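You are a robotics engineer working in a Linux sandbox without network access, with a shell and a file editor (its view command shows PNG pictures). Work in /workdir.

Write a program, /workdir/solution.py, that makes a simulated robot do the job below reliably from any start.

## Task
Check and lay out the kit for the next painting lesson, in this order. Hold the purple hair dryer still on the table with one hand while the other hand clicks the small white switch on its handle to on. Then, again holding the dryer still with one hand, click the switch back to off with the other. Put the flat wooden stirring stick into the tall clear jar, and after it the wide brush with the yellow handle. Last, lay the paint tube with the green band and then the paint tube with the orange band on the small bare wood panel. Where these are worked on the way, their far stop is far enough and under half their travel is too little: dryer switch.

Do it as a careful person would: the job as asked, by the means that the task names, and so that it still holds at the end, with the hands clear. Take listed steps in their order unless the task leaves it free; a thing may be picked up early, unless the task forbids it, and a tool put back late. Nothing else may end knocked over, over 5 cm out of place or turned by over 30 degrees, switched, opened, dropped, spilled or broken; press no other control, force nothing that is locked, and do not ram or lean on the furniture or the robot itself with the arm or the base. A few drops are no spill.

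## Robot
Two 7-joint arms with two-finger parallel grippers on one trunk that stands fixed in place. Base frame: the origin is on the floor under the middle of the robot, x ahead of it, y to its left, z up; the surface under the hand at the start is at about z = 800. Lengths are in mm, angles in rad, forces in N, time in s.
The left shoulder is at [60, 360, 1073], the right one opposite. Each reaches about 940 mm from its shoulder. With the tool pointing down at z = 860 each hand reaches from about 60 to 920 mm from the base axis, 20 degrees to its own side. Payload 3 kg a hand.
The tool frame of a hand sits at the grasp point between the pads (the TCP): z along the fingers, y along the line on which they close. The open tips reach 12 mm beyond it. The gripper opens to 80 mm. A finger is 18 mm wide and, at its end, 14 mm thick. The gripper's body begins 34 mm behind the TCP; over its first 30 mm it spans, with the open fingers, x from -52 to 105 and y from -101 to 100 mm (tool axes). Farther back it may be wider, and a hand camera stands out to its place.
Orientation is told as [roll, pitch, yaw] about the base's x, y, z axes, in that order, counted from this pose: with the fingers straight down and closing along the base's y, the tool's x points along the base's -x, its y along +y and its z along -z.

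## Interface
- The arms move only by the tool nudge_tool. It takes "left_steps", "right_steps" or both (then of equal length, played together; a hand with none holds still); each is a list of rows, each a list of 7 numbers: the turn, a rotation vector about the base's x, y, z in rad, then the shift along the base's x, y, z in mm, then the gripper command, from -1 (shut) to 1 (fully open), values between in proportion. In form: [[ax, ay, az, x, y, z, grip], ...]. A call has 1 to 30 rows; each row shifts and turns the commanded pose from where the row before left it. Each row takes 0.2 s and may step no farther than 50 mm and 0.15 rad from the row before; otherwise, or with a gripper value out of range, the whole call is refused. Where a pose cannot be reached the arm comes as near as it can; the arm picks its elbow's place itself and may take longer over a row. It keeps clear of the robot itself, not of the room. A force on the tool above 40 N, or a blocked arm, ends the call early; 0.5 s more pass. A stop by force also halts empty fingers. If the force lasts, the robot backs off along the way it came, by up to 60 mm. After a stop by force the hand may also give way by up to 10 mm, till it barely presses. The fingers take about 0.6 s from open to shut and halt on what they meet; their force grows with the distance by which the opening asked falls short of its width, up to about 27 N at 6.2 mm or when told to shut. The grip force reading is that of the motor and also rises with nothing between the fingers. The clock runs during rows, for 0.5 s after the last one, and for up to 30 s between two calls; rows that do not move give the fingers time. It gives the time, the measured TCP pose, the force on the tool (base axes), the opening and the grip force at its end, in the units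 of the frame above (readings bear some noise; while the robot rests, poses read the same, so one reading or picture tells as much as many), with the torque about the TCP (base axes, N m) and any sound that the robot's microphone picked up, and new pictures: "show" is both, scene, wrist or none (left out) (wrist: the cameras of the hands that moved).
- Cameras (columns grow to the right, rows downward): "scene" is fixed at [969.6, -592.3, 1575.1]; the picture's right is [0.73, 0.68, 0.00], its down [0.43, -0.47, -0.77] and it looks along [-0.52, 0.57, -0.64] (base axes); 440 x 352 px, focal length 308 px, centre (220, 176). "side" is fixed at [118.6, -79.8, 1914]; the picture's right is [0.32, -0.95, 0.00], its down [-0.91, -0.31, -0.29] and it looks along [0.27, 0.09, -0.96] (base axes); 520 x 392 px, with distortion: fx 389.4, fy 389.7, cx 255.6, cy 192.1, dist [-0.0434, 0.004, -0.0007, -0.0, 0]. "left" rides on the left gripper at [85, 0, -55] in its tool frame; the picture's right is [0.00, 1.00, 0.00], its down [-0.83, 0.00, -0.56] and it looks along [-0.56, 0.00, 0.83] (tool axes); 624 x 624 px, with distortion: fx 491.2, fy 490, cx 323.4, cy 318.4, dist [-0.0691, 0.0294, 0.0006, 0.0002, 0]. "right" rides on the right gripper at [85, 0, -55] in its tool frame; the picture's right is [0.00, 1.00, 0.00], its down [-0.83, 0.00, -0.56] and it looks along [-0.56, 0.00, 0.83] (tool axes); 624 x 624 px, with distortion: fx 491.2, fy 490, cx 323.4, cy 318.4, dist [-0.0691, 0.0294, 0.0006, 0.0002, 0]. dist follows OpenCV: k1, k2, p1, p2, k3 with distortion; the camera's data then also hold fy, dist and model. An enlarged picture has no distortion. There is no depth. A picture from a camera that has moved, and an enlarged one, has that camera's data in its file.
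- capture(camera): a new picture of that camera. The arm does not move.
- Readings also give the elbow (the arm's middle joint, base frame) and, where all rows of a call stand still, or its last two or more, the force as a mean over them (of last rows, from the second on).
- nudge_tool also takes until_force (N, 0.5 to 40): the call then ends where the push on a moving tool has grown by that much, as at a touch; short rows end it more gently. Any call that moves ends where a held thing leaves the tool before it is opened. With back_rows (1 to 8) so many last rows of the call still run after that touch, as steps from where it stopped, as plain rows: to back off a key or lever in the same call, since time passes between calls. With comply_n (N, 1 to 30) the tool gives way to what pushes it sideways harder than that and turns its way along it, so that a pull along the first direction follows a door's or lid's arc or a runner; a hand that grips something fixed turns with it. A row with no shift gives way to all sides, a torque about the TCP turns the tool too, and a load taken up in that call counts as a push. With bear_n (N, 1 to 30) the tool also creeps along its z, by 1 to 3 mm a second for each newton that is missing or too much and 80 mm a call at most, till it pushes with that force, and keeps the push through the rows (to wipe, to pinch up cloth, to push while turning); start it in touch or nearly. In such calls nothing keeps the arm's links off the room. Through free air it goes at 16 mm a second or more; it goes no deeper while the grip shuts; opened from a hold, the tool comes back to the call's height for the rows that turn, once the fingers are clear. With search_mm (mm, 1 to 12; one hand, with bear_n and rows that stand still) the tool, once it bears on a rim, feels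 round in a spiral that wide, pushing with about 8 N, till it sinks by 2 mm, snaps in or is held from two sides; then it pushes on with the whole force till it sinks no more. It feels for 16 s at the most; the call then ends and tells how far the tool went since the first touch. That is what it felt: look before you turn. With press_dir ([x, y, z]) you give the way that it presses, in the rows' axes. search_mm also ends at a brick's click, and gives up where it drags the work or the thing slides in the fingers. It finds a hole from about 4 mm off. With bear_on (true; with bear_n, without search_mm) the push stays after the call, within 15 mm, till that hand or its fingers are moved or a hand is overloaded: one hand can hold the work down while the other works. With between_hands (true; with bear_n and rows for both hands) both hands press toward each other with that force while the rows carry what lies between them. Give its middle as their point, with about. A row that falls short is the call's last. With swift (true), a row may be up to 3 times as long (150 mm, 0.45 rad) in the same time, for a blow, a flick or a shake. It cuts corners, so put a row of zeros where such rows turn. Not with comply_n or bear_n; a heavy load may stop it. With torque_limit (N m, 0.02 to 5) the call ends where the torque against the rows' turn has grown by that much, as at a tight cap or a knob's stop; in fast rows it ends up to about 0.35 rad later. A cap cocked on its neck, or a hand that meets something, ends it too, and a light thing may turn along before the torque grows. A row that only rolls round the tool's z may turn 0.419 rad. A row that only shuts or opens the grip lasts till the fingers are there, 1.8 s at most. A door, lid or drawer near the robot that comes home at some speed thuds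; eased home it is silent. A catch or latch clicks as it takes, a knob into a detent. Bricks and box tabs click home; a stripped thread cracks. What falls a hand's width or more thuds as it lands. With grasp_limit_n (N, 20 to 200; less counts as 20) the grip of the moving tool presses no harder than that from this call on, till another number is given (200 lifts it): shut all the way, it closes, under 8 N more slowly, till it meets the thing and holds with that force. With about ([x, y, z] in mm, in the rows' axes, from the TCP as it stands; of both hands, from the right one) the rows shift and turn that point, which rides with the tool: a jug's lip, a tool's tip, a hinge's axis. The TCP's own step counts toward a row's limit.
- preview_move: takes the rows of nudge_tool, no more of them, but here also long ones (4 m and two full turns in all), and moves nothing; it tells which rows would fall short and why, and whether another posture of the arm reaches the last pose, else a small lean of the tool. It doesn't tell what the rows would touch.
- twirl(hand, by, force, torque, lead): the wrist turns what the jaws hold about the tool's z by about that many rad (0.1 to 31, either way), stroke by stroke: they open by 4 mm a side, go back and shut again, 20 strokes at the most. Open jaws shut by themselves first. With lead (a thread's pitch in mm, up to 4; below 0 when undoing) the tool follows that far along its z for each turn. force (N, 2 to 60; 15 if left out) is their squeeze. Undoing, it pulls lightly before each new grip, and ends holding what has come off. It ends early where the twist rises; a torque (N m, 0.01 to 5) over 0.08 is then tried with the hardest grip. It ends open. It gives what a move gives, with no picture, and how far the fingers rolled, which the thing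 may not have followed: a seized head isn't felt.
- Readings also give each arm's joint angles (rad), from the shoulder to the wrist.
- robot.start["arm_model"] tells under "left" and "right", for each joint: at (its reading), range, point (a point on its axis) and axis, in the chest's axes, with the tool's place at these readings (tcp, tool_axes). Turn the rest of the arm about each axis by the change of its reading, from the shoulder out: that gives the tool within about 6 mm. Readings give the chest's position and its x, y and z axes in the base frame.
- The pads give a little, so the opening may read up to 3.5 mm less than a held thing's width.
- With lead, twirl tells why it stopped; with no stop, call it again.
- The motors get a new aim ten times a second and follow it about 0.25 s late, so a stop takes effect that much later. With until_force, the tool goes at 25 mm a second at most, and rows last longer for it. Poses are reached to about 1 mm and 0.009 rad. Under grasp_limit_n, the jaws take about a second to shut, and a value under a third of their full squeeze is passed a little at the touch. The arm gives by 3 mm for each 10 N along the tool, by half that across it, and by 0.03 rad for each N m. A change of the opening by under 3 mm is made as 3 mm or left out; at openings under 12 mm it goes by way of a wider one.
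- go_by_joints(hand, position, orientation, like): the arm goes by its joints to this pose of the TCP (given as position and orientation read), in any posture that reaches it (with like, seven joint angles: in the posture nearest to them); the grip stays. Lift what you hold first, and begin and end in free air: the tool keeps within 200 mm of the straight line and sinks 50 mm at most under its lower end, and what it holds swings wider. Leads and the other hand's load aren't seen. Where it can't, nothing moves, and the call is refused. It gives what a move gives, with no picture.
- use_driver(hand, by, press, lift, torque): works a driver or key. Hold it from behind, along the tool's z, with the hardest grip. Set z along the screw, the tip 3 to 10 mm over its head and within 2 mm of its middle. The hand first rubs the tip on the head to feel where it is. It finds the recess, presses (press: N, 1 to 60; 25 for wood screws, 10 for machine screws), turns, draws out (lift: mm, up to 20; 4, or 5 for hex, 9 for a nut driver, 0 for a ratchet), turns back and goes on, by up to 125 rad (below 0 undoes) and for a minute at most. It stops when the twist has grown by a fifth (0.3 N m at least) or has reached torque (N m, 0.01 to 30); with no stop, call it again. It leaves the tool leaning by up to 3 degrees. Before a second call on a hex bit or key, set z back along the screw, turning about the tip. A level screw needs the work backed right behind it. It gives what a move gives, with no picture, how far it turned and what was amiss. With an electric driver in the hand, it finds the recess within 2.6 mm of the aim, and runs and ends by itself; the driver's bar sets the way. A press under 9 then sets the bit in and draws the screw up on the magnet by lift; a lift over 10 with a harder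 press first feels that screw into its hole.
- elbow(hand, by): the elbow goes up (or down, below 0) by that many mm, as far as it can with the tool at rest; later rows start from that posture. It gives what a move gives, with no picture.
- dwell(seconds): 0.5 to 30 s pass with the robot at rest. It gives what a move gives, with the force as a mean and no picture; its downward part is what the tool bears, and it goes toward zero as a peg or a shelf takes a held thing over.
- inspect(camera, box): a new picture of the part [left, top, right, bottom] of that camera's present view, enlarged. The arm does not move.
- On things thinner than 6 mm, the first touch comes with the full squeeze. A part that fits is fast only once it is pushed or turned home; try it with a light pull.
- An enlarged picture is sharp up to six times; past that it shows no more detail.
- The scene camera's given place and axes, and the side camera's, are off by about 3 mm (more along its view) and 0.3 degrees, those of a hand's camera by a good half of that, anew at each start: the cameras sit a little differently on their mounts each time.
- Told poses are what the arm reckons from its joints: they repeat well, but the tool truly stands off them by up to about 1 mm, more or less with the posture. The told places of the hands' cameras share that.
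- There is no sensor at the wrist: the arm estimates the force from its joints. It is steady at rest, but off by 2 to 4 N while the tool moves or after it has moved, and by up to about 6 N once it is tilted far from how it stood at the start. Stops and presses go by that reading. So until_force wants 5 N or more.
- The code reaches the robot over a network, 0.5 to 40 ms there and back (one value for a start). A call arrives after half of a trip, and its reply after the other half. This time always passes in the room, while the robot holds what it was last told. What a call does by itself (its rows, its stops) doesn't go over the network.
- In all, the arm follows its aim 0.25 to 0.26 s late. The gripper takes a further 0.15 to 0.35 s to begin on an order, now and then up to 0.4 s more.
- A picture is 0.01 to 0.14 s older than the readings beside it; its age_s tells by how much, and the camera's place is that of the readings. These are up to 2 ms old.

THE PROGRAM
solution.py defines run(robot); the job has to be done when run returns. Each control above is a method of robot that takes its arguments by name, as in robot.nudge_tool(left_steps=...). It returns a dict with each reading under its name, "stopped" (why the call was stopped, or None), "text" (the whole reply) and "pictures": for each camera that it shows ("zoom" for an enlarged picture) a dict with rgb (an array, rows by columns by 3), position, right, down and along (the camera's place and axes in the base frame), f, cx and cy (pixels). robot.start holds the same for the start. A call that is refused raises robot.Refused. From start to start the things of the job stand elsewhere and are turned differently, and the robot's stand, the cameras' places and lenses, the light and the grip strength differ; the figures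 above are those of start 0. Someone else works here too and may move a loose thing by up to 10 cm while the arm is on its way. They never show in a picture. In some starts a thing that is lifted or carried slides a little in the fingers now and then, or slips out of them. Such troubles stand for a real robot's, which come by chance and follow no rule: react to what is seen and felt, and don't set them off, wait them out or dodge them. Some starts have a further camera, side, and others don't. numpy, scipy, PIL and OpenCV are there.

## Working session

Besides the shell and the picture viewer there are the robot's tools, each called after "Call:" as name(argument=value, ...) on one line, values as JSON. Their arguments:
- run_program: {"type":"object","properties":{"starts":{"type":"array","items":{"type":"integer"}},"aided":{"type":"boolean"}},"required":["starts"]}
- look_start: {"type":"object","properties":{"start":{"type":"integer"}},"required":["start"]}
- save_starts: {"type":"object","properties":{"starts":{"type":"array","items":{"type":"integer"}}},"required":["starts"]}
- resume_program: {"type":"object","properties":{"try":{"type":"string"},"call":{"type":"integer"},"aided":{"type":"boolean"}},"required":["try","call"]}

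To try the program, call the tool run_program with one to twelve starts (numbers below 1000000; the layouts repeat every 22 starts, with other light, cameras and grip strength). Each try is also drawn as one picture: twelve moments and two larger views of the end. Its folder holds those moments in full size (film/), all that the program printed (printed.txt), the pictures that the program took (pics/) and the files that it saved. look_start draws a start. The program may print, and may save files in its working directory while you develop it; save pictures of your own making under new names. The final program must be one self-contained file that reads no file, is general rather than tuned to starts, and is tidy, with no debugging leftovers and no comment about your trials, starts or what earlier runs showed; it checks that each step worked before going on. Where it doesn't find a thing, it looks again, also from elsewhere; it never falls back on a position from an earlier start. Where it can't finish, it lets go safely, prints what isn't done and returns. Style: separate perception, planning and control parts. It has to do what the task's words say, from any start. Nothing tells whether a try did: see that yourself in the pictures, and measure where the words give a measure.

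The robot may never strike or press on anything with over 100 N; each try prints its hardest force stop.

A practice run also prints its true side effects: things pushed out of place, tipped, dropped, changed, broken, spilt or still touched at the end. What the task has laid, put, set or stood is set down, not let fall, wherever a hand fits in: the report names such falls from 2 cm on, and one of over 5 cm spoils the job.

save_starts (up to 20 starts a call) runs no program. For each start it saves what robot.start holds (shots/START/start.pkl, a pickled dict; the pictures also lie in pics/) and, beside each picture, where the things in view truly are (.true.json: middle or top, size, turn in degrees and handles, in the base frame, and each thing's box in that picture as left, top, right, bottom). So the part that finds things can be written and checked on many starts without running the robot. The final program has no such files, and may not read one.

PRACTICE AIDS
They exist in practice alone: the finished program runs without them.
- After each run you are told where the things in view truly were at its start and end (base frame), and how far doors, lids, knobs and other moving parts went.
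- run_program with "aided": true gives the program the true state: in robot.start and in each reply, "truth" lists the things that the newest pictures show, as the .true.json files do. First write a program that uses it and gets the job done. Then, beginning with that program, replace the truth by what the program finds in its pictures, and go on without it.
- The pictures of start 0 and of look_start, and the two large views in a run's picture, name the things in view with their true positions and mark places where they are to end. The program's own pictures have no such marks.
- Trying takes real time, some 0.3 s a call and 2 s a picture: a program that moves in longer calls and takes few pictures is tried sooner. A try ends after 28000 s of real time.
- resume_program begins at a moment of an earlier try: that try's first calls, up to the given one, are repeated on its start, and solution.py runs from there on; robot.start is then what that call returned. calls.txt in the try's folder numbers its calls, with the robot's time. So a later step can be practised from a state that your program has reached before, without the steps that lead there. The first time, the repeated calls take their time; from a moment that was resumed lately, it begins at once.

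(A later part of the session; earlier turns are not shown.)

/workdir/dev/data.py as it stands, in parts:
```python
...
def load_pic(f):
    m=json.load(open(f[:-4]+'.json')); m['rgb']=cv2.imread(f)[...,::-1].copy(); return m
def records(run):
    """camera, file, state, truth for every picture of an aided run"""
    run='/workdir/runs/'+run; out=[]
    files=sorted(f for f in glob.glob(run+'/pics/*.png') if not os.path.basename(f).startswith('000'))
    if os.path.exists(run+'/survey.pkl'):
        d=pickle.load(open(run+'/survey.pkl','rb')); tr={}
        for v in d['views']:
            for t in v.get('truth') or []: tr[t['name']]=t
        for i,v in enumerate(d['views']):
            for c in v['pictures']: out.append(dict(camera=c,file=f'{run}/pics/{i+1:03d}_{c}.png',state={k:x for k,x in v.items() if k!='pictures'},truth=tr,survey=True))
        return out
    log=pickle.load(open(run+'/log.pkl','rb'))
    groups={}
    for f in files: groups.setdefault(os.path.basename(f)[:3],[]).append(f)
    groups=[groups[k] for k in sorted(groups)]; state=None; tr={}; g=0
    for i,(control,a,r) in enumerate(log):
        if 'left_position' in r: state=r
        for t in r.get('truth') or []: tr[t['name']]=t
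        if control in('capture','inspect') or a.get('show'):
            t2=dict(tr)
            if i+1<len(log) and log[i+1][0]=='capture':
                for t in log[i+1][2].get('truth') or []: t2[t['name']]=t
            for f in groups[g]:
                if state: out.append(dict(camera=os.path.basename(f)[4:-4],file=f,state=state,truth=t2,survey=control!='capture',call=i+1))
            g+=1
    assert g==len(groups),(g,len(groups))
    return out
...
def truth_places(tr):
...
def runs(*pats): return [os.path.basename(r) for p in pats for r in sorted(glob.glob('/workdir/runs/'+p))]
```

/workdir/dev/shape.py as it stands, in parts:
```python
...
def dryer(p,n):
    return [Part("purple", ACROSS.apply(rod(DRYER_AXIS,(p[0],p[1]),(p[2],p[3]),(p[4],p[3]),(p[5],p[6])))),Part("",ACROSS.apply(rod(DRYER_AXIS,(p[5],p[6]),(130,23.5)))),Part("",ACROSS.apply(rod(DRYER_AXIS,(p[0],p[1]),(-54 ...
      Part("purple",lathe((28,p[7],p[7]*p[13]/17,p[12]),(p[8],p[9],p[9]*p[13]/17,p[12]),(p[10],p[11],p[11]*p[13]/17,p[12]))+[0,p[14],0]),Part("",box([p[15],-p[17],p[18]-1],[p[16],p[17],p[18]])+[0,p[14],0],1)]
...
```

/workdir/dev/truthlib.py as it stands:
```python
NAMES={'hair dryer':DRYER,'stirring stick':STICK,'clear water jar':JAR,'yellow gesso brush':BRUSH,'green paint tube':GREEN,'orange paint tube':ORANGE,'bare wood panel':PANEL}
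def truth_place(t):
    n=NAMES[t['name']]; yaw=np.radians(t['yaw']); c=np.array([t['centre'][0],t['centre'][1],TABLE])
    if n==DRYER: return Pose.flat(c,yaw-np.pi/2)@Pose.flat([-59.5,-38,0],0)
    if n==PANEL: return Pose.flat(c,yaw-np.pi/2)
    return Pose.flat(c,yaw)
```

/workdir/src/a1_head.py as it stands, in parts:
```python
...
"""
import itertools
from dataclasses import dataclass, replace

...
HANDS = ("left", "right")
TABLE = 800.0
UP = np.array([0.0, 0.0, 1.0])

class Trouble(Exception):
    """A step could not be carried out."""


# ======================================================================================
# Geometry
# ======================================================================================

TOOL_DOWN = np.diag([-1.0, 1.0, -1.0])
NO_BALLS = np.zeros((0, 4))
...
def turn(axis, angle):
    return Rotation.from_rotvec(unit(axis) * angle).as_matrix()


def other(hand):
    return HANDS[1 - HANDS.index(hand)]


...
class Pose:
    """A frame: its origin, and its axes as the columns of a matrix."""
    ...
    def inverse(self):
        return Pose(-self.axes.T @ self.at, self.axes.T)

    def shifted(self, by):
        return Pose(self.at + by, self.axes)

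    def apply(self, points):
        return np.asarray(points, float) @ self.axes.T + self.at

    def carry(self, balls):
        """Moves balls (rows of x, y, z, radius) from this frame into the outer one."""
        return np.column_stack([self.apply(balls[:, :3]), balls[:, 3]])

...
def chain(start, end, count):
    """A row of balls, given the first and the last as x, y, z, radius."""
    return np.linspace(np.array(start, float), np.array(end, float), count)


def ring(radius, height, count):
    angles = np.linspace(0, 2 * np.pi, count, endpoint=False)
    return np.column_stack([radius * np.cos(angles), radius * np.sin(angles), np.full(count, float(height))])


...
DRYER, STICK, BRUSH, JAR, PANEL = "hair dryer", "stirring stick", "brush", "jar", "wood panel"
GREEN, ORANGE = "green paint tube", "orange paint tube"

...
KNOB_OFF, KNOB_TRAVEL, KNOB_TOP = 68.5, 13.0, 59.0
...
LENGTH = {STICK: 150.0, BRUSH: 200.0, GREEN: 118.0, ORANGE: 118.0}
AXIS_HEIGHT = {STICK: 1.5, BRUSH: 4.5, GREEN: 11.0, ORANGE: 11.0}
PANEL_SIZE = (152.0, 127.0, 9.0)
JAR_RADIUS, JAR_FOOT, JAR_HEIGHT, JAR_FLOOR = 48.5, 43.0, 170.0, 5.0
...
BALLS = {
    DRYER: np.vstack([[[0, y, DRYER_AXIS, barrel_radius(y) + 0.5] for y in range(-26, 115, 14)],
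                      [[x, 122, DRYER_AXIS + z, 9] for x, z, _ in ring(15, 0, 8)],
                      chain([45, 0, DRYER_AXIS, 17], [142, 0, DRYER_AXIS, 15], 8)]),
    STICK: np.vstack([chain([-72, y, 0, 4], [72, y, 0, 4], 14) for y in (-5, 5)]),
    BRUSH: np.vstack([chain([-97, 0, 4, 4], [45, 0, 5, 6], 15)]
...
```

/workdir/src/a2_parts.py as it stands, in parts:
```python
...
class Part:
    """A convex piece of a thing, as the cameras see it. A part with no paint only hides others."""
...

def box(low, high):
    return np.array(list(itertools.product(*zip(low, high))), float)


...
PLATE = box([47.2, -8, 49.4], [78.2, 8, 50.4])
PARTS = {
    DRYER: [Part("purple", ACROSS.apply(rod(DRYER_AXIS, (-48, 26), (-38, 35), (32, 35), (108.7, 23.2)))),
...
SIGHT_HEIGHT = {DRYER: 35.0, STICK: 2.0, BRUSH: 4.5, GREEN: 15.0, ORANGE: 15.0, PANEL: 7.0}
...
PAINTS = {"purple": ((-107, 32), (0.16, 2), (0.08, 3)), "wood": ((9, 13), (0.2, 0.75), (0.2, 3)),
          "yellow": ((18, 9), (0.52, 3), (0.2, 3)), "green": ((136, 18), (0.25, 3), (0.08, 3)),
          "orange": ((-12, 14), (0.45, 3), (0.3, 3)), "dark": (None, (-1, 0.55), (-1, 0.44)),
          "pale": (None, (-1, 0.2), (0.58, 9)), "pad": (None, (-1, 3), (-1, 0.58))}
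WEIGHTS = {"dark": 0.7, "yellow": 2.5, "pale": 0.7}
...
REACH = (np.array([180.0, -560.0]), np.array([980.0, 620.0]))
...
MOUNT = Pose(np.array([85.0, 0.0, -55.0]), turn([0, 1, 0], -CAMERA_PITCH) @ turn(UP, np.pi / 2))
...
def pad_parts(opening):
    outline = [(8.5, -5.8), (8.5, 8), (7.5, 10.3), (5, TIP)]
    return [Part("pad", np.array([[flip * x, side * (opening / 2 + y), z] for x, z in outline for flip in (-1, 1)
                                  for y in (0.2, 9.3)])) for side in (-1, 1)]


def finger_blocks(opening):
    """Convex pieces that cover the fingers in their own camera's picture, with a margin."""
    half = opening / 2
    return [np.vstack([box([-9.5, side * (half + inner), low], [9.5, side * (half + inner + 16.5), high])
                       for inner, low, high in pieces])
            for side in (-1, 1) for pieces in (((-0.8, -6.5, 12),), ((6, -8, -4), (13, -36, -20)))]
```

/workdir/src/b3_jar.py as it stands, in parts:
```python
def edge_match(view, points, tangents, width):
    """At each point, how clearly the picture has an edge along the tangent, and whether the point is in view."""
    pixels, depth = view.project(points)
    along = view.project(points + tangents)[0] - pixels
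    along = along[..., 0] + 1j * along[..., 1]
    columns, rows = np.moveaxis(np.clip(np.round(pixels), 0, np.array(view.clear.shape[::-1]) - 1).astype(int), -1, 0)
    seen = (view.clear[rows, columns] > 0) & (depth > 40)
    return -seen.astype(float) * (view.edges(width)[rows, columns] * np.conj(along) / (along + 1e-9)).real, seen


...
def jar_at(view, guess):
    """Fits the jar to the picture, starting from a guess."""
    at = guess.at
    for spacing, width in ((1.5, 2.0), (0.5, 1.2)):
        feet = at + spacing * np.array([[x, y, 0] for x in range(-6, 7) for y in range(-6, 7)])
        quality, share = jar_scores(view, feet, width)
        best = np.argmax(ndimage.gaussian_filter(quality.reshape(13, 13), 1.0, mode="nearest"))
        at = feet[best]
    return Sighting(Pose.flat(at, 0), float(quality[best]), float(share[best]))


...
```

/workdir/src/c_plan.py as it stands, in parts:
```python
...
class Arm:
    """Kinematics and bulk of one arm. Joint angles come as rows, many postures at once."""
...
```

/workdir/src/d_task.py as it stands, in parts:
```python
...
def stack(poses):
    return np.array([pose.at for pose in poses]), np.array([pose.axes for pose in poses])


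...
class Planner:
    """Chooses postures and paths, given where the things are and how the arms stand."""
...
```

View /workdir/tmp/m1.png

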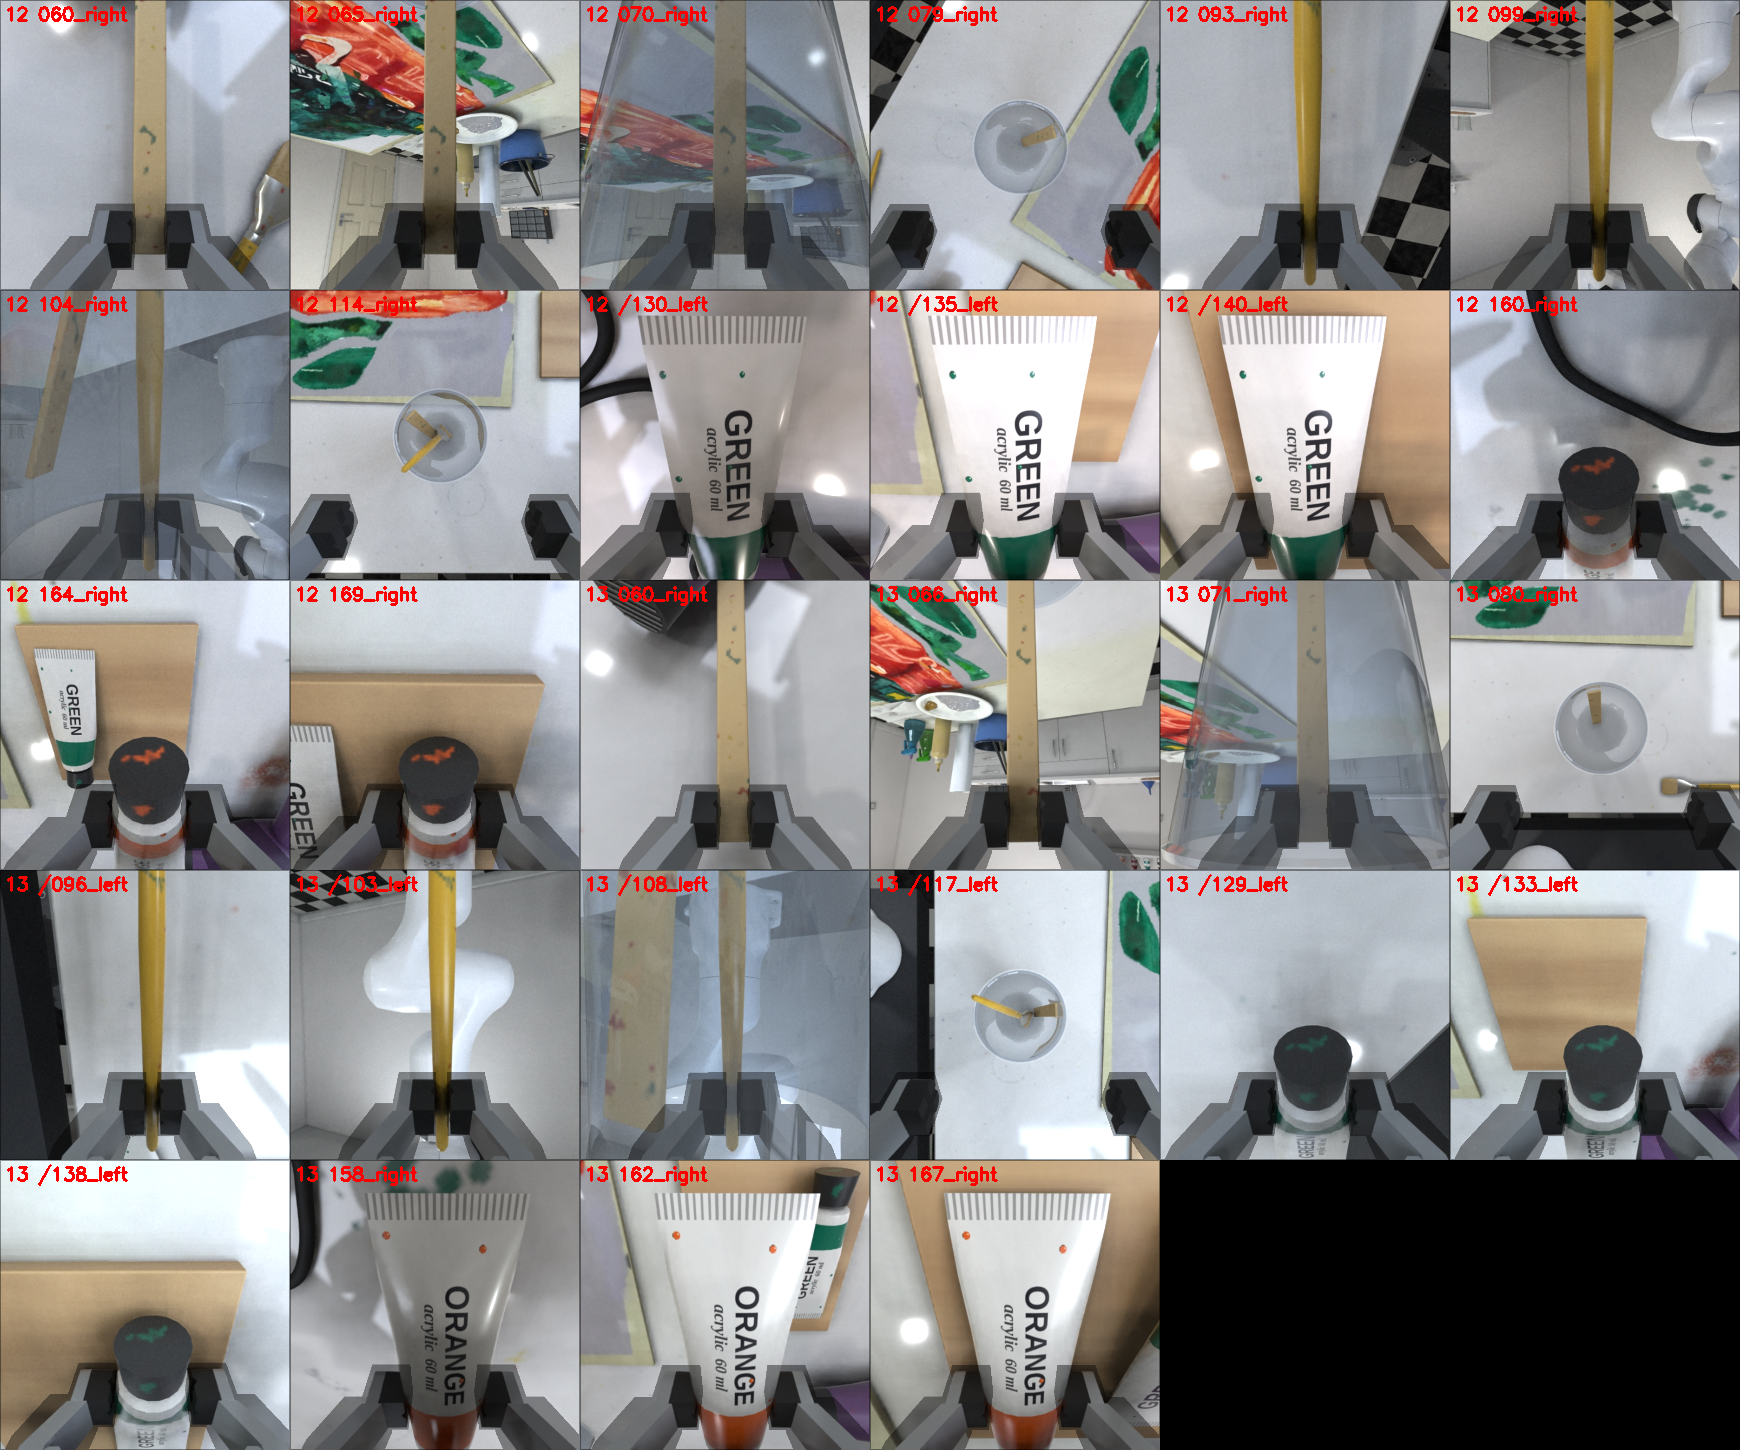

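```bash
cd /workdir && rm -rf src_v2 && cp -r src src_v2 && rm src/b2_find.py src/b3_jar.py && python - <<'E'
s=open('src/a1_head.py').read()
s=s.replace('import itertools\n','import copy\nimport itertools\n')
open('src/a1_head.py','w').write(s)
s=open('src/a2_parts.py').read()
s=s.replace('''def box(low, high):''','''def placed(parts, pose):
    return [Part(part.paint, pose.apply(part.points), part.on_top) for part in parts]


def box(low, high):''')
s=s.replace('''PARTS = {''','''KNOB = np.vstack([box([-6, -4.3, 52], [6, 4.3, KNOB_TOP - 0.6]), box([-4.7, -5.6, 52], [4.7, 5.6, KNOB_TOP - 0.6])])
PARTS = {''')
s=s.replace('"pale": (None, (-1, 0.2), (0.58, 9)), "pad": (None, (-1, 3), (-1, 0.58))}','"pale": (None, (-1, 0.2), (0.45, 9)), "pad": (None, (-1, 3), (-1, 0.58)),\n          "bare": (None, (-1, 0.14), (0.6, 9))}')
open('src/a2_parts.py','w').write(s)
E
cat > src/b0_world.py <<'E'


class World:
    """What is known of the table and of where the things are."""
    CELL = 3.0

    def __init__(self):
        self.places = {}    # things that lie or stand free: their poses
        self.held = {}      # for each hand that carries a thing: its name, and the tool's pose in its frame
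        self.in_jar = {}    # things in the jar: balls along them, in the jar's frame
        self.crossed = {}   # things that the dryer's cord lies across: where along them
        x, y = np.meshgrid(*(np.arange(low, high, self.CELL) for low, high in zip(*REACH)), indexing="ij")
        self.grid = np.stack([x, y, np.full_like(x, TABLE + 2)], -1)
        self.bare, self.dark = np.zeros(x.shape), np.zeros(x.shape)

    def on_map(self, chart, points):
        cells = np.moveaxis((points[..., :2] - REACH[0]) / self.CELL, -1, 0)
        return ndimage.map_coordinates(chart, cells, order=1)

    def inside_jar(self):
        return self.places[JAR].carry(np.vstack([NO_BALLS, *self.in_jar.values()]))

    def balls(self, name):
        balls = self.places[name].carry(BALLS[name])
        return np.vstack([balls, self.inside_jar()]) if name == JAR else balls

    def load(self, hand):
        """Balls round what the hand carries, in its tool frame."""
        if hand not in self.held:
            return NO_BALLS
        name, grip = self.held[hand]
        return grip.inverse().carry(BALLS[name])

    def panel_margin(self, points):
        """How far within the panel's edges each point lies."""
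        if PANEL not in self.places:
            return np.full(len(points), -np.inf)
        return (np.array(PANEL_SIZE[:2]) / 2 - np.abs(self.places[PANEL].inverse().apply(points)[:, :2])).min(1)

    def lies_on_panel(self, name):
        """Whether a tube's middle is well within the panel, and neither of its ends far beyond it."""
        if name not in self.places:
            return False
        middle, *ends = self.panel_margin(self.places[name].apply([[0, 0, 0], [-50, 0, 0], [45, 0, 0]]))
        return middle > 12 and min(ends) > -5
E
cat > src/b1_view.py <<'E'


# ======================================================================================
# Perception: pictures, colours, and fitting shapes to them
# ======================================================================================

def step(values, middle, width):
    return 0.5 + 0.5 * np.tanh((values - middle) / width)


class View:
    """One picture, freed of distortion and colour cast, with the place of its camera."""

    def __init__(self, picture, camera):
        self.at, self.axes = camera.at, camera.axes
        self.focal = np.array([picture["f"], picture.get("fy", picture["f"])])
        self.centre = np.array([picture["cx"], picture["cy"]])
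        rgb = np.ascontiguousarray(picture["rgb"], np.uint8)
        if picture.get("dist") is not None:
            lens = np.array([[self.focal[0], 0, self.centre[0]], [0, self.focal[1], self.centre[1]], [0, 0, 1]])
            rgb = cv2.undistort(rgb, lens, np.array(picture["dist"], float))
        self.rgb = cv2.GaussianBlur(rgb.astype(np.float32), (0, 0), 0.6) + 3
        self.clear = np.zeros(rgb.shape[:2], np.uint8)
        self.clear[2:-2, 2:-2] = 1
        self.hue = self.saturation = self.brightness = None
        self.maps = {}

    def project(self, points):
        """The pixels of points, and their depths."""
        local = (np.asarray(points, float) - self.at) @ self.axes
        return local[..., :2] / np.maximum(local[..., 2:], 5.0) * self.focal + self.centre, local[..., 2]

    def on_plane(self, pixels, height):
        """The points at a given height that the pixels show."""
        flat = (np.asarray(pixels, float) - self.centre) / self.focal
        rays = np.concatenate([flat, np.ones_like(flat[..., :1])], -1) @ self.axes.T
        return self.at + rays * (height - self.at[2]) / np.minimum(rays[..., 2:], -1e-3)

    def sample(self, image, points):
        """The picture's values at points; zero where they are hidden or out of view."""
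        pixels, depth = self.project(points)
        pixels = np.where(depth[..., None] > 20, pixels, -9).astype(np.float32).reshape(-1, 2)
        values = ndimage.map_coordinates(image * self.clear, pixels.T[::-1], np.float32, order=1)
        return values.reshape(depth.shape)

    def shows(self, points):
        return self.sample(np.ones(self.clear.shape), points)

    def outline(self, points):
        """The convex outline of points in the picture."""
        pixels = self.project(points)[0]
        return pixels[cv2.convexHull(pixels.astype(np.float32), returnPoints=False)[:, 0]]

    def region(self, points):
        mask = np.zeros(self.clear.shape, np.uint8)
        cv2.fillConvexPoly(mask, np.round(np.clip(self.outline(points), -9000, 9000)).astype(np.int32), 1)
        return mask

    def without(self, blocks=(), balls=NO_BALLS, margin=0):
        """The same picture, less what is hidden by convex blocks of points and by balls."""
        hidden = np.zeros(self.clear.shape, np.uint8)
        for points in blocks:
            if self.project(points)[1].max() > 20:
                hidden |= self.region(points)
        for pixel, depth, radius in zip(*self.project(balls[:, :3]), balls[:, 3]):
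            if depth > radius + 20 and np.abs(pixel).max() < 5000:
                cv2.circle(hidden, tuple(map(int, pixel)), int(self.focal[0] * radius / depth), 1, -1)
        view = copy.copy(self)
        view.clear = self.clear & (1 - cv2.dilate(hidden, np.ones((2 * margin + 1,) * 2)))
        return view

    def table_colour(self):
        """The colour of the bare table in this picture, if enough of it shows."""
        rows, columns = np.nonzero(self.clear[::6, ::6])
        points = self.on_plane(np.column_stack([columns, rows]) * 6, TABLE)
        colours = self.rgb[::6, ::6][rows, columns][((points[:, :2] > REACH[0]) & (points[:, :2] < REACH[1])).all(1)]
        colours = colours[(np.ptp(colours, axis=1) < 0.3 * colours.max(1)) & (colours.max(1) < 250)]
        if len(colours) < 800:
            return None
        colours = colours[colours[:, 1] > 0.6 * np.percentile(colours[:, 1], 85)]
        return np.median(colours / colours[:, 1:2], 0) * np.median(colours[:, 1])

    def balance(self, white):
        """Works out hue, saturation and brightness against the table's white."""
        red, green, blue = np.moveaxis(np.log(self.rgb / np.float32(white)), 2, 0)
        warm, leafy = red - blue, (2 * green - red - blue) / np.sqrt(3)
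        self.hue = np.degrees(np.arctan2(leafy, warm))
        self.saturation = np.hypot(warm, leafy)
        self.brightness = np.exp(np.maximum(np.maximum(red, green), blue))

    def paint(self, name):
        """For each pixel, how well its colour agrees with a paint, from 0 to 1."""
        if name not in self.maps:
            hue, saturation, brightness = PAINTS[name]
            agreement = np.ones_like(self.hue)
            if hue:
                agreement *= step(hue[1] - np.abs((self.hue - hue[0] + 180) % 360 - 180), 0, 2.5)
            for values, (low, high) in ((self.saturation, saturation), (self.brightness, brightness)):
                agreement *= step(values, low, 0.01 + 0.12 * abs(low)) * step(high - values, 0, 0.01 + 0.1 * high)
            self.maps[name] = agreement.astype(np.float32)
        return self.maps[name]

    def edges(self, width):
        """How the edges run, as complex numbers of twice their normal's angle; any clear edge has length 1."""
        if width not in self.maps:
            grey = cv2.GaussianBlur(np.log(self.rgb.mean(2)), (0, 0), width)
            slope = (cv2.Sobel(grey, -1, 1, 0) + 1j * cv2.Sobel(grey, -1, 0, 1)) / 8
            self.maps[width] = slope ** 2 / (np.abs(slope) ** 2 + (0.016 / width) ** 2)
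        return self.maps[width]

    def blurred(self, name, width):
        clear = self.clear.astype(np.float32)
        weights = cv2.GaussianBlur(clear, (0, 0), width) + 1e-3
        return cv2.GaussianBlur(self.paint(name) * clear, (0, 0), width) / weights


def render(view, parts, pixels, softness):
    """How much of each pixel each paint covers, with soft edges."""
    covers = {part.paint: np.zeros(len(pixels)) for part in parts if part.paint}
    for part in sorted(parts, key=lambda part: (part.on_top, -np.linalg.norm(part.points - view.at, axis=1).min())):
        outline = view.outline(part.points)
        edges = np.roll(outline, -1, 0) - outline
        normals = edges[:, ::-1] * [-1, 1] / (np.linalg.norm(edges, axis=1, keepdims=True) + 1e-9)
        cover = step((pixels @ normals.T - (outline * normals).sum(1)).min(1), 0, softness)
        for paint, so_far in covers.items():
            so_far += cover * ((paint == part.paint) - so_far)
    return covers


def painted_points(parts):
    return np.vstack([part.points for part in parts if part.paint])


def pixels_per_mm(view, parts):
    return view.focal[0] / max(np.linalg.norm(painted_points(parts).mean(0) - view.at), 60.0)


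def fit(views, shape, count, blurs=(4.0, 1.6, 0.6), pull=0.01):
    """Adjusts count numbers, each worth about a mm, until the parts of shape(numbers) cover their paints."""
    numbers = np.zeros(count)
    for blur in blurs:
        targets, parts = [], [part for part in shape(numbers) if part.paint]
        for view in views:
            width = max(0.8, blur * pixels_per_mm(view, parts))
            band = np.zeros(view.clear.shape, np.uint8)
            outlines = [np.clip(view.outline(part.points), -9000, 9000).astype(np.int32) for part in parts]
            cv2.polylines(band, outlines, True, 1, int(5 * width + 4))
            rows, columns = np.nonzero(band & view.clear)
            chosen = np.random.default_rng(0).permutation(len(rows))[:1800]
            rows, columns = rows[chosen], columns[chosen]
            seen = {part.paint: view.blurred(part.paint, width)[rows, columns] for part in parts}
            targets.append((view, np.column_stack([columns, rows]).astype(float), seen, 1.25 * width + 0.3))

        def misfit(trial):
            errors, trial_parts = [pull * trial], shape(trial)
            for each, pixels, paints, softness in targets:
                errors += [cover * (1 - paints[paint]) if paint == "pale" else cover - paints[paint]
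                           for paint, cover in render(each, trial_parts, pixels, softness).items()]
            return np.concatenate(errors)

        def slopes(trial):
            here = misfit(trial)
            return np.column_stack([(misfit(trial + 0.05 * row) - here) / 0.05 for row in np.eye(count)])

        numbers = optimize.least_squares(misfit, numbers, slopes, max_nfev=12, ftol=1e-3, x_scale=4 * blur).x
    return numbers


def agreement(view, parts):
    """How well the picture bears out the parts (1 at best), and how much of them is in view.

    A paint has to fill its parts and to be absent round them, except for pale, which the table has too.
    """
    scale = pixels_per_mm(view, parts)
    corners, depths = view.project(painted_points(parts))
    if depths.min() < 10:
        return 0.0, 0.0
    low, high = np.clip(corners.min(0) - 7 * scale, -700, 1300), np.clip(corners.max(0) + 7 * scale, -700, 1300)
    spacing = max(1, int(np.sqrt(np.prod(high - low) / 14000)))
    columns, rows = np.meshgrid(*(np.arange(int(a), int(b) + 1, spacing) for a, b in zip(low, high)))
    within = (columns >= 0) & (columns < view.clear.shape[1]) & (rows >= 0) & (rows < view.clear.shape[0])
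    index = (np.where(within, rows, 0), np.where(within, columns, 0))
    clear = view.clear[index] > 0
    if not clear.any():
        return 0.0, 0.0
    results = []
    for paint, cover in render(view, parts, np.column_stack([columns.ravel(), rows.ravel()]), 0.5).items():
        cover, seen = cover.reshape(rows.shape) > 0.5, view.paint(paint)[index]
        margin = max(0.7 * scale, 1.2) / spacing
        inside, apart = ndimage.distance_transform_edt(cover) > margin, ndimage.distance_transform_edt(~cover)
        around = (apart > 2 * margin) & (apart < 6 * scale / spacing)
        share = min((zone & clear).sum() / max(zone.sum(), 1) for zone in (inside, around))
        score = 0.0
        if share > 0:
            filled = seen[inside & clear].mean()
            score = min(1.0, 3 * filled - 1.5) if paint == "pale" else filled - seen[around & clear].mean()
        results.append((WEIGHTS.get(paint, 1.0), share, score))
    weights, shares, scores = np.array(results).T
    if not shares.any():
        return 0.0, 0.0
    quality = np.exp(np.average(np.log(np.maximum(scores, 0.02)), weights=weights * shares))
    return float(quality), float(np.average(shares, weights=weights))


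def top_map(view, height, spacing):
    """The points, at a height, of a grid over that part of the table which is in view."""
    rows, columns = view.clear.shape
    corners = view.on_plane([[0, 0], [columns, 0], [0, rows], [columns, rows]], height)[:, :2]
    low, high = np.clip(corners.min(0), *REACH), np.clip(corners.max(0), *REACH)
    x, y = np.meshgrid(*(np.arange(a - 40, b + 40, spacing) for a, b in zip(low, high)))
    return np.stack([x, y, np.full_like(x, height)], -1)


def peaks(score, count, apart):
    """The indices of the highest local peaks."""
    found = np.argwhere(score == ndimage.maximum_filter(score, apart, mode="wrap"))
    return [tuple(index) for index in found[np.argsort(-score[tuple(found.T)])[:count]]]
E
cat > src/b2_find.py <<'E'


# ======================================================================================
# Perception: the things
# ======================================================================================

@dataclass(frozen=True)
class Sighting:
    """Where a thing was seen, how well the picture agreed, and how much of the thing it showed."""
    pose: Pose
    quality: float
    share: float

    @property
    def weight(self):
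        return self.quality * np.sqrt(self.share)


def mount_error(picture, views, opening):
    """How far a hand's camera sits off its told place, in its own axes, from where its views show the pads."""
    view = View(picture, MOUNT)
    view.maps["pad"] = np.min([each.paint("pad") for each in views], 0)

    def shape(numbers):
        return placed(pad_parts(opening), Pose(-MOUNT.axes @ numbers, np.eye(3)))

    error = fit([view], shape, 3, blurs=(2.5, 1.0, 0.3))
    return error if agreement(view, shape(error))[0] > 0.5 and np.abs(error).max() < 8 else np.zeros(3)


def lying_guesses(view, name, count=4, spacing=2.5):
    """Rough places of a lying thing: where its pattern of paints, seen from above, matches best."""
    parts = [part for part in PARTS[name] if part.paint]
    grid = top_map(view, TABLE + SIGHT_HEIGHT[name], spacing)
    clear = view.shows(grid)
    maps = {part.paint: view.sample(view.paint(part.paint), grid) - (0.8 if part.paint == "pale" else 0.3) * clear
            for part in parts}
    middle = np.r_[next(part for part in parts if part.paint != "pale").points.mean(0)[:2], 0]
    half = int(np.linalg.norm((painted_points(parts) - middle)[:, :2], axis=1).max() / spacing) + 5
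    yaws = np.radians(np.arange(0, 180 if name in (STICK, PANEL) else 360, 6))
    scores = np.zeros((len(yaws), *clear.shape), np.float32)
    for score, yaw in zip(scores, yaws):
        for paint, seen in maps.items():
            shape = np.zeros((2 * half + 1,) * 2, np.uint8)
            for part in parts:
                if part.paint == paint:
                    corners = ((part.points - middle) @ turn(UP, yaw).T)[:, :2] / spacing + half
                    cv2.fillConvexPoly(shape, cv2.convexHull(np.round(corners * 8).astype(np.int32)), 1, shift=3)
            around = cv2.dilate(shape, np.ones((7, 7))) - cv2.dilate(shape, np.ones((3, 3)))
            pattern = np.float32(shape / shape.sum() - (paint != "pale") * around / around.sum())
            score += WEIGHTS.get(paint, 1.0) * cv2.filter2D(seen, -1, pattern, borderType=cv2.BORDER_CONSTANT)
    least = 0.25 * sum(WEIGHTS.get(paint, 1.0) for paint in maps if paint != "pale")
    return [Pose.flat([*grid[index[1:]][:2], TABLE], yaws[index[0]]) @ Pose.flat(-middle, 0)
            for index in peaks(scores, count, (11, 13, 13)) if scores[index] > least]


def lying_at(view, name, guess):
    """Fits a lying thing to the picture, by two shifts and a turn from a guess."""
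    def pose(numbers):
        return guess @ Pose.flat([numbers[0], numbers[1], 0], numbers[2] / 60)

    best = pose(fit([view], lambda numbers: placed(PARTS[name], pose(numbers)), 3))
    return Sighting(best, *agreement(view, placed(PARTS[name], best)))


def edge_match(view, points, tangents, width):
    """At each point, how clearly the picture has an edge along the tangent, and whether the point is in view."""
    pixels, depth = view.project(points)
    along = (view.project(points + tangents)[0] - pixels) @ [1, 1j]
    columns, rows = np.moveaxis(np.clip(np.round(pixels), 0, np.array(view.clear.shape[::-1]) - 1).astype(int), -1, 0)
    seen = ((view.clear[rows, columns] > 0) & (depth > 40)).astype(float)
    return -seen * (view.edges(width)[rows, columns] * np.conj(along) / (along + 1e-9)).real, seen


def jar_scores(view, feet, width):
    """For jars that stand at these points: how well the picture has their rim and outline, and how much shows."""
    circle = ring(1, 0, 40)
    rim, rim_seen = edge_match(view, feet[:, None] + JAR_RADIUS * circle + JAR_HEIGHT * UP, np.cross(UP, circle), width)

    eye = view.at - feet
    radius = JAR_FOOT + (JAR_RADIUS - JAR_FOOT) * eye[:, 2] / JAR_HEIGHT
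    graze = np.arccos(radius / np.maximum(np.hypot(eye[:, 0], eye[:, 1]), radius))[:, None]
    angles = np.arctan2(eye[:, 1], eye[:, 0])[:, None] + graze * np.r_[[-1] * 6, [1] * 6, np.linspace(-0.9, 0.9, 10)]
    outward = np.stack([np.cos(angles), np.sin(angles), 0 * angles], -1)
    part = np.r_[np.tile(np.linspace(0.08, 0.85, 6), 2), np.zeros(10)][:, None]
    rise = (JAR_RADIUS - JAR_FOOT) * outward + JAR_HEIGHT * UP
    wall, wall_seen = edge_match(view, feet[:, None] + JAR_FOOT * outward + part * rise,
                                 np.where(part > 0, rise / JAR_HEIGHT, np.cross(UP, outward)), width)

    showing = np.clip(graze[:, 0] - 0.3, 0, 1)
    in_view = rim_seen.sum(1) + showing * wall_seen.sum(1)
    return (rim.sum(1) + showing * wall.sum(1)) / np.maximum(in_view, 1), in_view / (len(circle) + showing * len(part))


def jar_guesses(view, count=3):
    feet = top_map(view, TABLE + JAR_HEIGHT, 4.0) - JAR_HEIGHT * UP
    quality, share = jar_scores(view, feet.reshape(-1, 3), 2.5)
    scores = (quality * share).reshape(feet.shape[:2])
    return [Pose.flat(feet[index], 0) for index in peaks(scores, count, 9) if scores[index] > 0.15]


def jar_at(view, guess):
    """Fits the jar to the picture, starting from a guess."""
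    at = guess.at
    for spacing, width in ((1.5, 2.0), (0.5, 1.2)):
        feet = at + spacing * np.array([[x, y, 0] for x in range(-6, 7) for y in range(-6, 7)])
        quality, share = jar_scores(view, feet, width)
        best = np.argmax(ndimage.gaussian_filter(quality.reshape(13, 13), 1.0, mode="nearest"))
        at = feet[best]
    return Sighting(Pose.flat(at, 0), float(quality[best]), float(share[best]))


def leaning_in_jar(view, name, jar):
    """Balls along the stick or brush, in the jar's frame, if a view from above shows it leaning in there."""
    feet = np.array([[x, y, JAR_FLOOR] for x in range(-36, 37, 6) for y in range(-36, 37, 6) if np.hypot(x, y) < 38])
    rests = ring(JAR_RADIUS - 6, min(LENGTH[name] - 2, JAR_HEIGHT), 72)
    feet, rests = np.repeat(feet, len(rests), 0), np.tile(rests, (len(feet), 1))
    ways = (rests - feet) / np.linalg.norm(rests - feet, axis=1, keepdims=True)
    paint, first = ("wood", 0.04) if name == STICK else ("yellow", 0.38)
    lines = jar.apply(feet[:, None] + LENGTH[name] * np.linspace(first, 0.95, 12)[:, None] * ways[:, None])
    near = view.sample(cv2.dilate(view.paint(paint), np.ones((9, 9))), lines)
    scores = near.reshape(-1, 3, 4).mean(2).min(1) * (ways[:, 2] < 0.996)
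    best = np.argmax(scores + 0.3 * view.sample(view.blurred(paint, 3.0), lines).mean(1))
    if scores[best] < 0.55:
        return None
    return chain([*feet[best], 8], [*(feet[best] + LENGTH[name] * ways[best]), 8], 14)


def switch_at(views, dryer):
    """The pose of the knob's top, and how far the knob has slid from off; None if the views don't show it."""
    def frame(numbers):
        return dryer @ Pose.flat([*numbers[:2], numbers[2] if len(views) > 1 else 0], 0)

    def shape(numbers, slid):
        knob = KNOB + [KNOB_OFF - slid - numbers[3], 0, 0]
        return placed([Part("plate", PLATE), Part("knob", knob, on_top=1)], frame(numbers))

    for view in views:
        plain = 1 - view.paint("purple")
        around = (view.region(dryer.apply(box([45, -8, 49], [81, 8, 59]))) & view.clear & (plain > 0.5)) > 0
        if around.sum() < 100:
            return None
        bright = step(np.log(view.brightness), np.log(np.percentile(view.brightness[around], [30, 90])).mean(), 0.1)
        view.maps["knob"], view.maps["plate"] = plain * bright, plain * (1 - bright)

    results = []
    for start in (0.0, KNOB_TRAVEL):
        found = fit(views, lambda numbers: shape(numbers, start), 4, blurs=(2.0, 0.8, 0.3), pull=0.05)
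        results.append((min(agreement(view, shape(found, start))[0] for view in views), start + found[3], found))
    quality, slid, found = max(results, key=lambda result: result[0])
    if quality < 0.55:
        return None
    return frame(found) @ Pose.flat([KNOB_OFF - slid, 0, KNOB_TOP], 0), float(slid)


def cord_across(view, name, pose):
    """Where along a lying thing the black cord lies across it, if it does."""
    along = np.arange(4 - LENGTH[name] / 2, 72 if name == STICK else 33, 1.5)
    tops = np.interp(along, [-59, 14, 37], [6, 24, 30]) if name in TUBES else np.full(len(along), 2 * AXIS_HEIGHT[name] + 3)
    across = np.linspace(-15, 15, 21)
    lines = np.stack(np.broadcast_arrays(along[:, None, None] + np.linspace(-1.2, 1.2, 13)[:, None] * across, across,
                                         tops[:, None, None]), -1)
    dark = view.sample(view.paint("dark") * step(0.3 - view.saturation, 0, 0.05), pose.apply(lines))
    scores = np.minimum(dark.mean(2), dark[..., 9:12].mean(2)).max(1)
    return float(along[scores > scores.max() - 0.05].mean()) if scores.max() > 0.82 else None


def grip_seen(views, name, tool, grip):
    """The tool's pose in the frame of a held thing, which may have slid or tipped between the pads."""
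    def moved(numbers):
        return Pose(grip.at + [numbers[0], 0, numbers[1]], turn([0, 1, 0], numbers[2] / 100) @ grip.axes)

    def shape(numbers):
        return placed(PARTS[name], tool @ moved(numbers).inverse())

    def quality(numbers):
        results = np.array([agreement(view, shape(numbers)) for view in views])
        return np.average(results[:, 0], weights=results[:, 1] + 1e-6)

    found = fit(views, shape, 3, blurs=(8.0, 3.0, 1.0), pull=0.05)
    return moved(found) if quality(found) > max(0.5, quality(np.zeros(3)) + 0.05) else grip
E
sed -i 's/^GREEN, ORANGE = "green paint tube", "orange paint tube"/GREEN, ORANGE = TUBES = "green paint tube", "orange paint tube"/' src/a1_head.py
cat > src/b3_eyes.py <<'E'


# ======================================================================================
# Perception: keeping track of the things through the hands' cameras
# ======================================================================================

THINGS = (DRYER, JAR, GREEN, ORANGE, PANEL, BRUSH, STICK)
LEAST_QUALITY = {DRYER: 0.6, JAR: 0.55, GREEN: 0.5, ORANGE: 0.5, PANEL: 0.65, BRUSH: 0.6, STICK: 0.65}


class Eyes:
    """Takes pictures and brings the world up to date with them."""

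    def __init__(self, driver, world):
        self.driver, self.world = driver, world
        self.errors = {hand: np.zeros(3) for hand in HANDS}
        self.whites = {hand: np.full(3, 150.0) for hand in HANDS}
        self.sharpness = {}
        self.mistaken = {name: [] for name in THINGS}

    def carried(self):
        """The convex pieces of what the hands carry."""
        return [part.points for hand, (name, grip) in self.world.held.items()
                for part in placed(PARTS[name], self.driver.pose(hand) @ grip.inverse())]

    def develop(self, hand, picture):
        """The view in a picture that a hand's camera took just now, less the robot's own parts."""
        axes = np.column_stack([picture["right"], picture["down"], picture["along"]])
        tool = Pose(self.driver.pose(hand).at, axes @ MOUNT.axes.T)
        view = View(picture, (tool @ MOUNT).shifted(axes @ self.errors[hand]))
        view = view.without([tool.apply(block) for block in finger_blocks(self.driver.width(hand))],
                            self.driver.bulk(other(hand), loaded=False))
        white = view.without(self.carried()).table_colour()
        if white is not None:
            self.whites[hand] = white
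        view.balance(self.whites[hand])
        return view

    def take(self, hand):
        return self.develop(hand, self.driver.call("capture", camera=hand)["pictures"][hand])

    def calibrate(self, hand, picture, views):
        """Finds the camera's true place on the open hand, and corrects the views taken so far."""
        self.errors[hand] = mount_error(picture, views, self.driver.width(hand))
        for view in views:
            view.at = view.at + view.axes @ self.errors[hand]

    def unobstructed(self, view, name):
        """The view, less what other things may hide of this one."""
        blocks = self.carried()
        for rival, pose in self.world.places.items():
            if rival == JAR and name != JAR:
                blocks.append(pose.apply(np.vstack([ring(JAR_FOOT, 0, 16), ring(JAR_RADIUS, JAR_HEIGHT, 16)])))
            elif rival != JAR and SIGHT_HEIGHT[rival] > SIGHT_HEIGHT.get(name, np.inf):
                blocks += [part.points for part in placed(PARTS[rival], pose) if rival != PANEL]
        return view.without(blocks, margin=5)

    def sight(self, view, name, guess):
        if name == JAR:
            return jar_at(view, guess)
        if name not in (DRYER, PANEL):
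            on_panel = self.world.panel_margin(guess.at[None])[0] > 0
            guess = Pose(np.r_[guess.at[:2], TABLE + on_panel * PANEL_SIZE[2]], guess.axes)
        return lying_at(view, name, guess)

    def seek(self, views, name):
        """Looks for a thing anywhere in the views, and takes the most convincing place."""
        sightings = []
        for view in (self.unobstructed(view, name) for view in views):
            for guess in jar_guesses(view) if name == JAR else lying_guesses(view, name):
                found = self.sight(view, name, guess)
                known_false = any(np.linalg.norm(found.pose.at - at) < 25 for at in self.mistaken[name])
                if found.weight > LEAST_QUALITY[name] and not known_false:
                    sightings.append((found, view))
        if sightings:
            self.record(name, *max(sightings, key=lambda pair: pair[0].weight))
        return bool(sightings)

    def record(self, name, sighting, view):
        self.world.places[name] = sighting.pose
        self.sharpness[name] = sighting.share / np.linalg.norm(view.at - sighting.pose.at)
        if name in LENGTH and sighting.share > 0.7:
            self.world.crossed[name] = cord_across(view, name, sighting.pose)

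    def follow(self, view, name, wanted):
        """Checks a thing's place against the view, and tells whether the view shows the thing.

        A thing that has plainly left its place is sought in the view, and is forgotten if it isn't there.
        """
        known = self.world.places.get(name)
        if known is None:
            return wanted and self.seek([view], name)
        shown = self.unobstructed(view, name)
        if name == JAR:
            share = jar_scores(shown, known.at[None], 1.2)[1][0]
        else:
            share = agreement(shown, placed(PARTS[name], known))[1]
        distance = np.linalg.norm(view.at - known.at)
        if share < (0.3 if wanted else 0.7) or (distance > 600 and not wanted):
            return False
        found = self.sight(shown, name, known)
        if found.quality > LEAST_QUALITY[name] and found.share > 0.7 * share:
            sharper = found.share / distance > 0.8 * self.sharpness.get(name, 0)
            if wanted or sharper or np.linalg.norm(found.pose.at - known.at) > 12:
                self.record(name, found, shown)
            return True
        del self.world.places[name]
        return self.seek([view], name)

    def chart(self, view):
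        """Notes where the table is bare, and where it is black, as under the cord."""
        view, world = view.without(self.carried(), margin=5), self.world
        shown = (view.shows(world.grid) > 0.99) & (np.linalg.norm(world.grid - view.at, axis=2) < 750)
        smooth = step(0.85 - np.abs(view.edges(1.2)), 0, 0.03)
        world.bare[shown] = view.sample(view.paint("bare") * smooth, world.grid[shown])
        world.dark[shown] = view.sample(view.paint("dark"), world.grid[shown])

    def update(self, view, *wanted):
        """Brings the world up to date with a view, and tells whether it shows all the wanted things."""
        self.chart(view)
        return all([self.follow(view, name, name in wanted) or name not in wanted for name in THINGS])
E
cat > dev/common.py <<'E'
import pickle,sys,json,time,os,glob
os.environ.setdefault('OMP_NUM_THREADS','1')
for f in sorted(glob.glob('/workdir/src/[a-f]*.py'))+['/workdir/dev/truthlib.py']: exec(compile(open(f).read(),f,'exec'))
np.set_printoptions(precision=2,suppress=True,linewidth=200)
def gd(g): return 'x%.0f z%.0f p%.2f r%.2f s%+d'%(g.at[0],g.at[2],np.arcsin(g.axes[0,2]),np.arcsin(g.axes[1,2]),np.sign(g.axes[0,0]))
def arms_of(s):
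    st=pickle.load(open(f'/workdir/shots/{s}/start.pkl','rb'))
    chest=Pose(np.array(st['chest position']),np.array(st['chest axes']).T)
    return st,{h:Arm(st['arm_model'][h],chest) for h in HANDS}
def setup(s):
    st,arms=arms_of(s); w=World()
    for c in ['scene','side','left','right']:
        f=f'/workdir/shots/{s}/pics/000_{c}.true.json'
        if os.path.exists(f):
            for t in json.load(open(f))['things']:
                if t['name'] in NAMES: w.places[NAMES[t['name']]]=truth_place(t)
    w.bare[w.grid[...,0]>280]=1
    return st,arms,w,Planner(arms,w)
E
cat > src/e_ctrl.py <<'E'


# ======================================================================================
# Control
# ======================================================================================

class Driver:
    """Gives the robot its orders and keeps its latest readings."""

    def __init__(self, robot, arms, world):
        self.robot, self.arms, self.world, self.state = robot, arms, world, robot.start
        self.openings = {hand: 80.0 for hand in HANDS}

    def call(self, control, **arguments):
        try:
            reply = getattr(self.robot, control)(**arguments)
        except self.robot.Refused as refusal:
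            raise Refusal(f"{control} was refused: {refusal}") from refusal
        if "left_position" in reply:
            self.state = reply
        return reply

    def pose(self, hand):
        axes = Rotation.from_euler("xyz", self.state[f"{hand}_orientation"]).as_matrix() @ TOOL_DOWN
        return Pose(np.array(self.state[f"{hand}_position"]), axes)

    def joints(self, hand):
        return np.array(self.state[f"{hand}_joint angles"])

    def width(self, hand):
        return self.state[f"{hand}_gripper_width"]

    def force(self, hand):
        return np.array(self.state[f"{hand}_ft_force"])

    def bulk(self, hand, loaded=True):
        """Balls round an arm as it stands, and round what it carries."""
        load = self.pose(hand).carry(self.world.load(hand)) if loaded else NO_BALLS
        return np.vstack([self.arms[hand].bulk(self.joints(hand), self.width(hand)), load])
E
sed -i 's/^class Trouble(Exception):/class Trouble(Exception):/' src/a1_head.py && python - <<'E'
s=open('/workdir/src/a1_head.py').read()
s=s.replace('''    """A step could not be carried out."""
''','''    """A step could not be carried out."""


class Refusal(Trouble):
    """The robot refused a call, and nothing moved."""
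''')
open('/workdir/src/a1_head.py','w').write(s)
E
cat > dev/vis.py <<'E'
exec(open('/workdir/dev/data.py').read())
COL={'purple':(255,0,255),'wood':(0,0,255),'yellow':(255,0,0),'green':(0,255,0),'orange':(255,255,0),'dark':(0,255,255),'':(255,255,255)}
class Fake: start=None
ARMS=arms_of(0)[1]
def eyes_for(R):
    """Eyes calibrated on a run's survey; returns eyes, survey views"""
    w=World(); d=Driver(Fake,ARMS,w); E=Eyes(d,w); out=[]
    for h in HANDS:
        xs=[x for x in R if x['camera']==h and x['survey']]; vs=[dev(E,x) for x in xs]
        if xs: E.calibrate(h,load_pic(xs[0]['file']),vs)
        out+=vs
    return E,out
def dev(E,x):
    E.driver.state=x['state']; v=E.develop(x['camera'],load_pic(x['file'])); v.file=x['file']; return v
def draw(v,parts=(),k=1,crop=None):
    im=cv2.resize(np.clip(v.rgb[...,::-1]*(0.6+0.4*v.clear[...,None])*1.25,0,255).astype(np.uint8),None,fx=k,fy=k,interpolation=cv2.INTER_CUBIC)
    for part in parts:
        o=(np.clip(v.outline(part.points),-3000,3000)+.5)*k-.5
        cv2.polylines(im,[np.round(o*8).astype(np.int32)],True,COL.get(part.paint,(0,128,255)),1,cv2.LINE_AA,3)
    if crop:
        c=(v.project(crop[0])[0]*k).astype(int); h=crop[1]//2
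        im=cv2.getRectSubPix(im,(2*h,2*h),(float(c[0]),float(c[1])))
    return im
def label(im,t): im=np.ascontiguousarray(im); cv2.putText(im,t,(4,18),0,.55,(0,0,255),2); return im
def sheet(ims,nc,out='/workdir/tmp/m1.png'):
    ims=list(ims)
    while len(ims)%nc: ims.append(np.zeros_like(ims[0]))
    cv2.imwrite(out,np.vstack([np.hstack(ims[i:i+nc]) for i in range(0,len(ims),nc)]))
def err(n,p,t):
    d=(t.inverse()@p); a=np.degrees(d.yaw)
    if n in(STICK,PANEL): a=(a+90)%180-90
    if n==JAR: return np.r_[(p.at-t.at)[:2],0]
    return np.r_[d.at[:2],a]
E
cat > dev/t_survey.py <<'E'
exec(open('/workdir/dev/vis.py').read())
ims=[]
for r in runs(*sys.argv[2:]):
    R=records(r); 
    if r.startswith('004'): R=[x for x in R if x['file'].split('/')[-1][:3]!='003']
    E,vs=eyes_for(R); T=truth_places([x for x in R if x['survey']][-1]['truth']); t0=time.time(); line=r[4:]
    for v in vs: E.chart(v)
    for n in THINGS:
        if not E.seek(vs,n): line+=f' | {n} MISSING'
        else:
            e=err(n,E.world.places[n],T[n])
            if np.hypot(*e[:2])>6 or abs(e[2])>6: line+=f' | {n} {e}'
    print(line,{k:v for k,v in E.world.crossed.items() if v is not None},'t%.0f'%(time.time()-t0),flush=True)
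    im=(np.stack([E.world.bare,E.world.bare,np.maximum(E.world.bare,E.world.dark)],-1)*255).astype(np.uint8)[::-1,::-1]; ims.append(label(im,r[9:]))
sheet(ims,3,sys.argv[1])
E
python dev/t_survey.py tmp/m1.png '004_start[0-8]' > tmp/o1.txt 2>&1 & python dev/t_survey.py tmp/m2.png '004_start9' '004_start1?' '007*' > tmp/o2.txt 2>&1; wait; cat tmp/o1.txt tmp/o2.txt
```

```text
start0 {} t25
start1 {} t25
start2 {} t26
start3 | orange paint tube [ -2.29   2.09 -11.32] {} t25
start4 {} t27
start5 {} t24
start6 {} t25
start7 {} t26
start8 {} t27
start9 {} t25
start10 {} t26
start11 | orange paint tube [ 1.69  3.82 -6.08] {} t25
start12 {} t27
start13 {} t29
start14 {} t28
start17 {} t27
start18 {} t28
start20 | orange paint tube [-0.07 -0.33 -6.26] {'green paint tube': 12.5} t27
```

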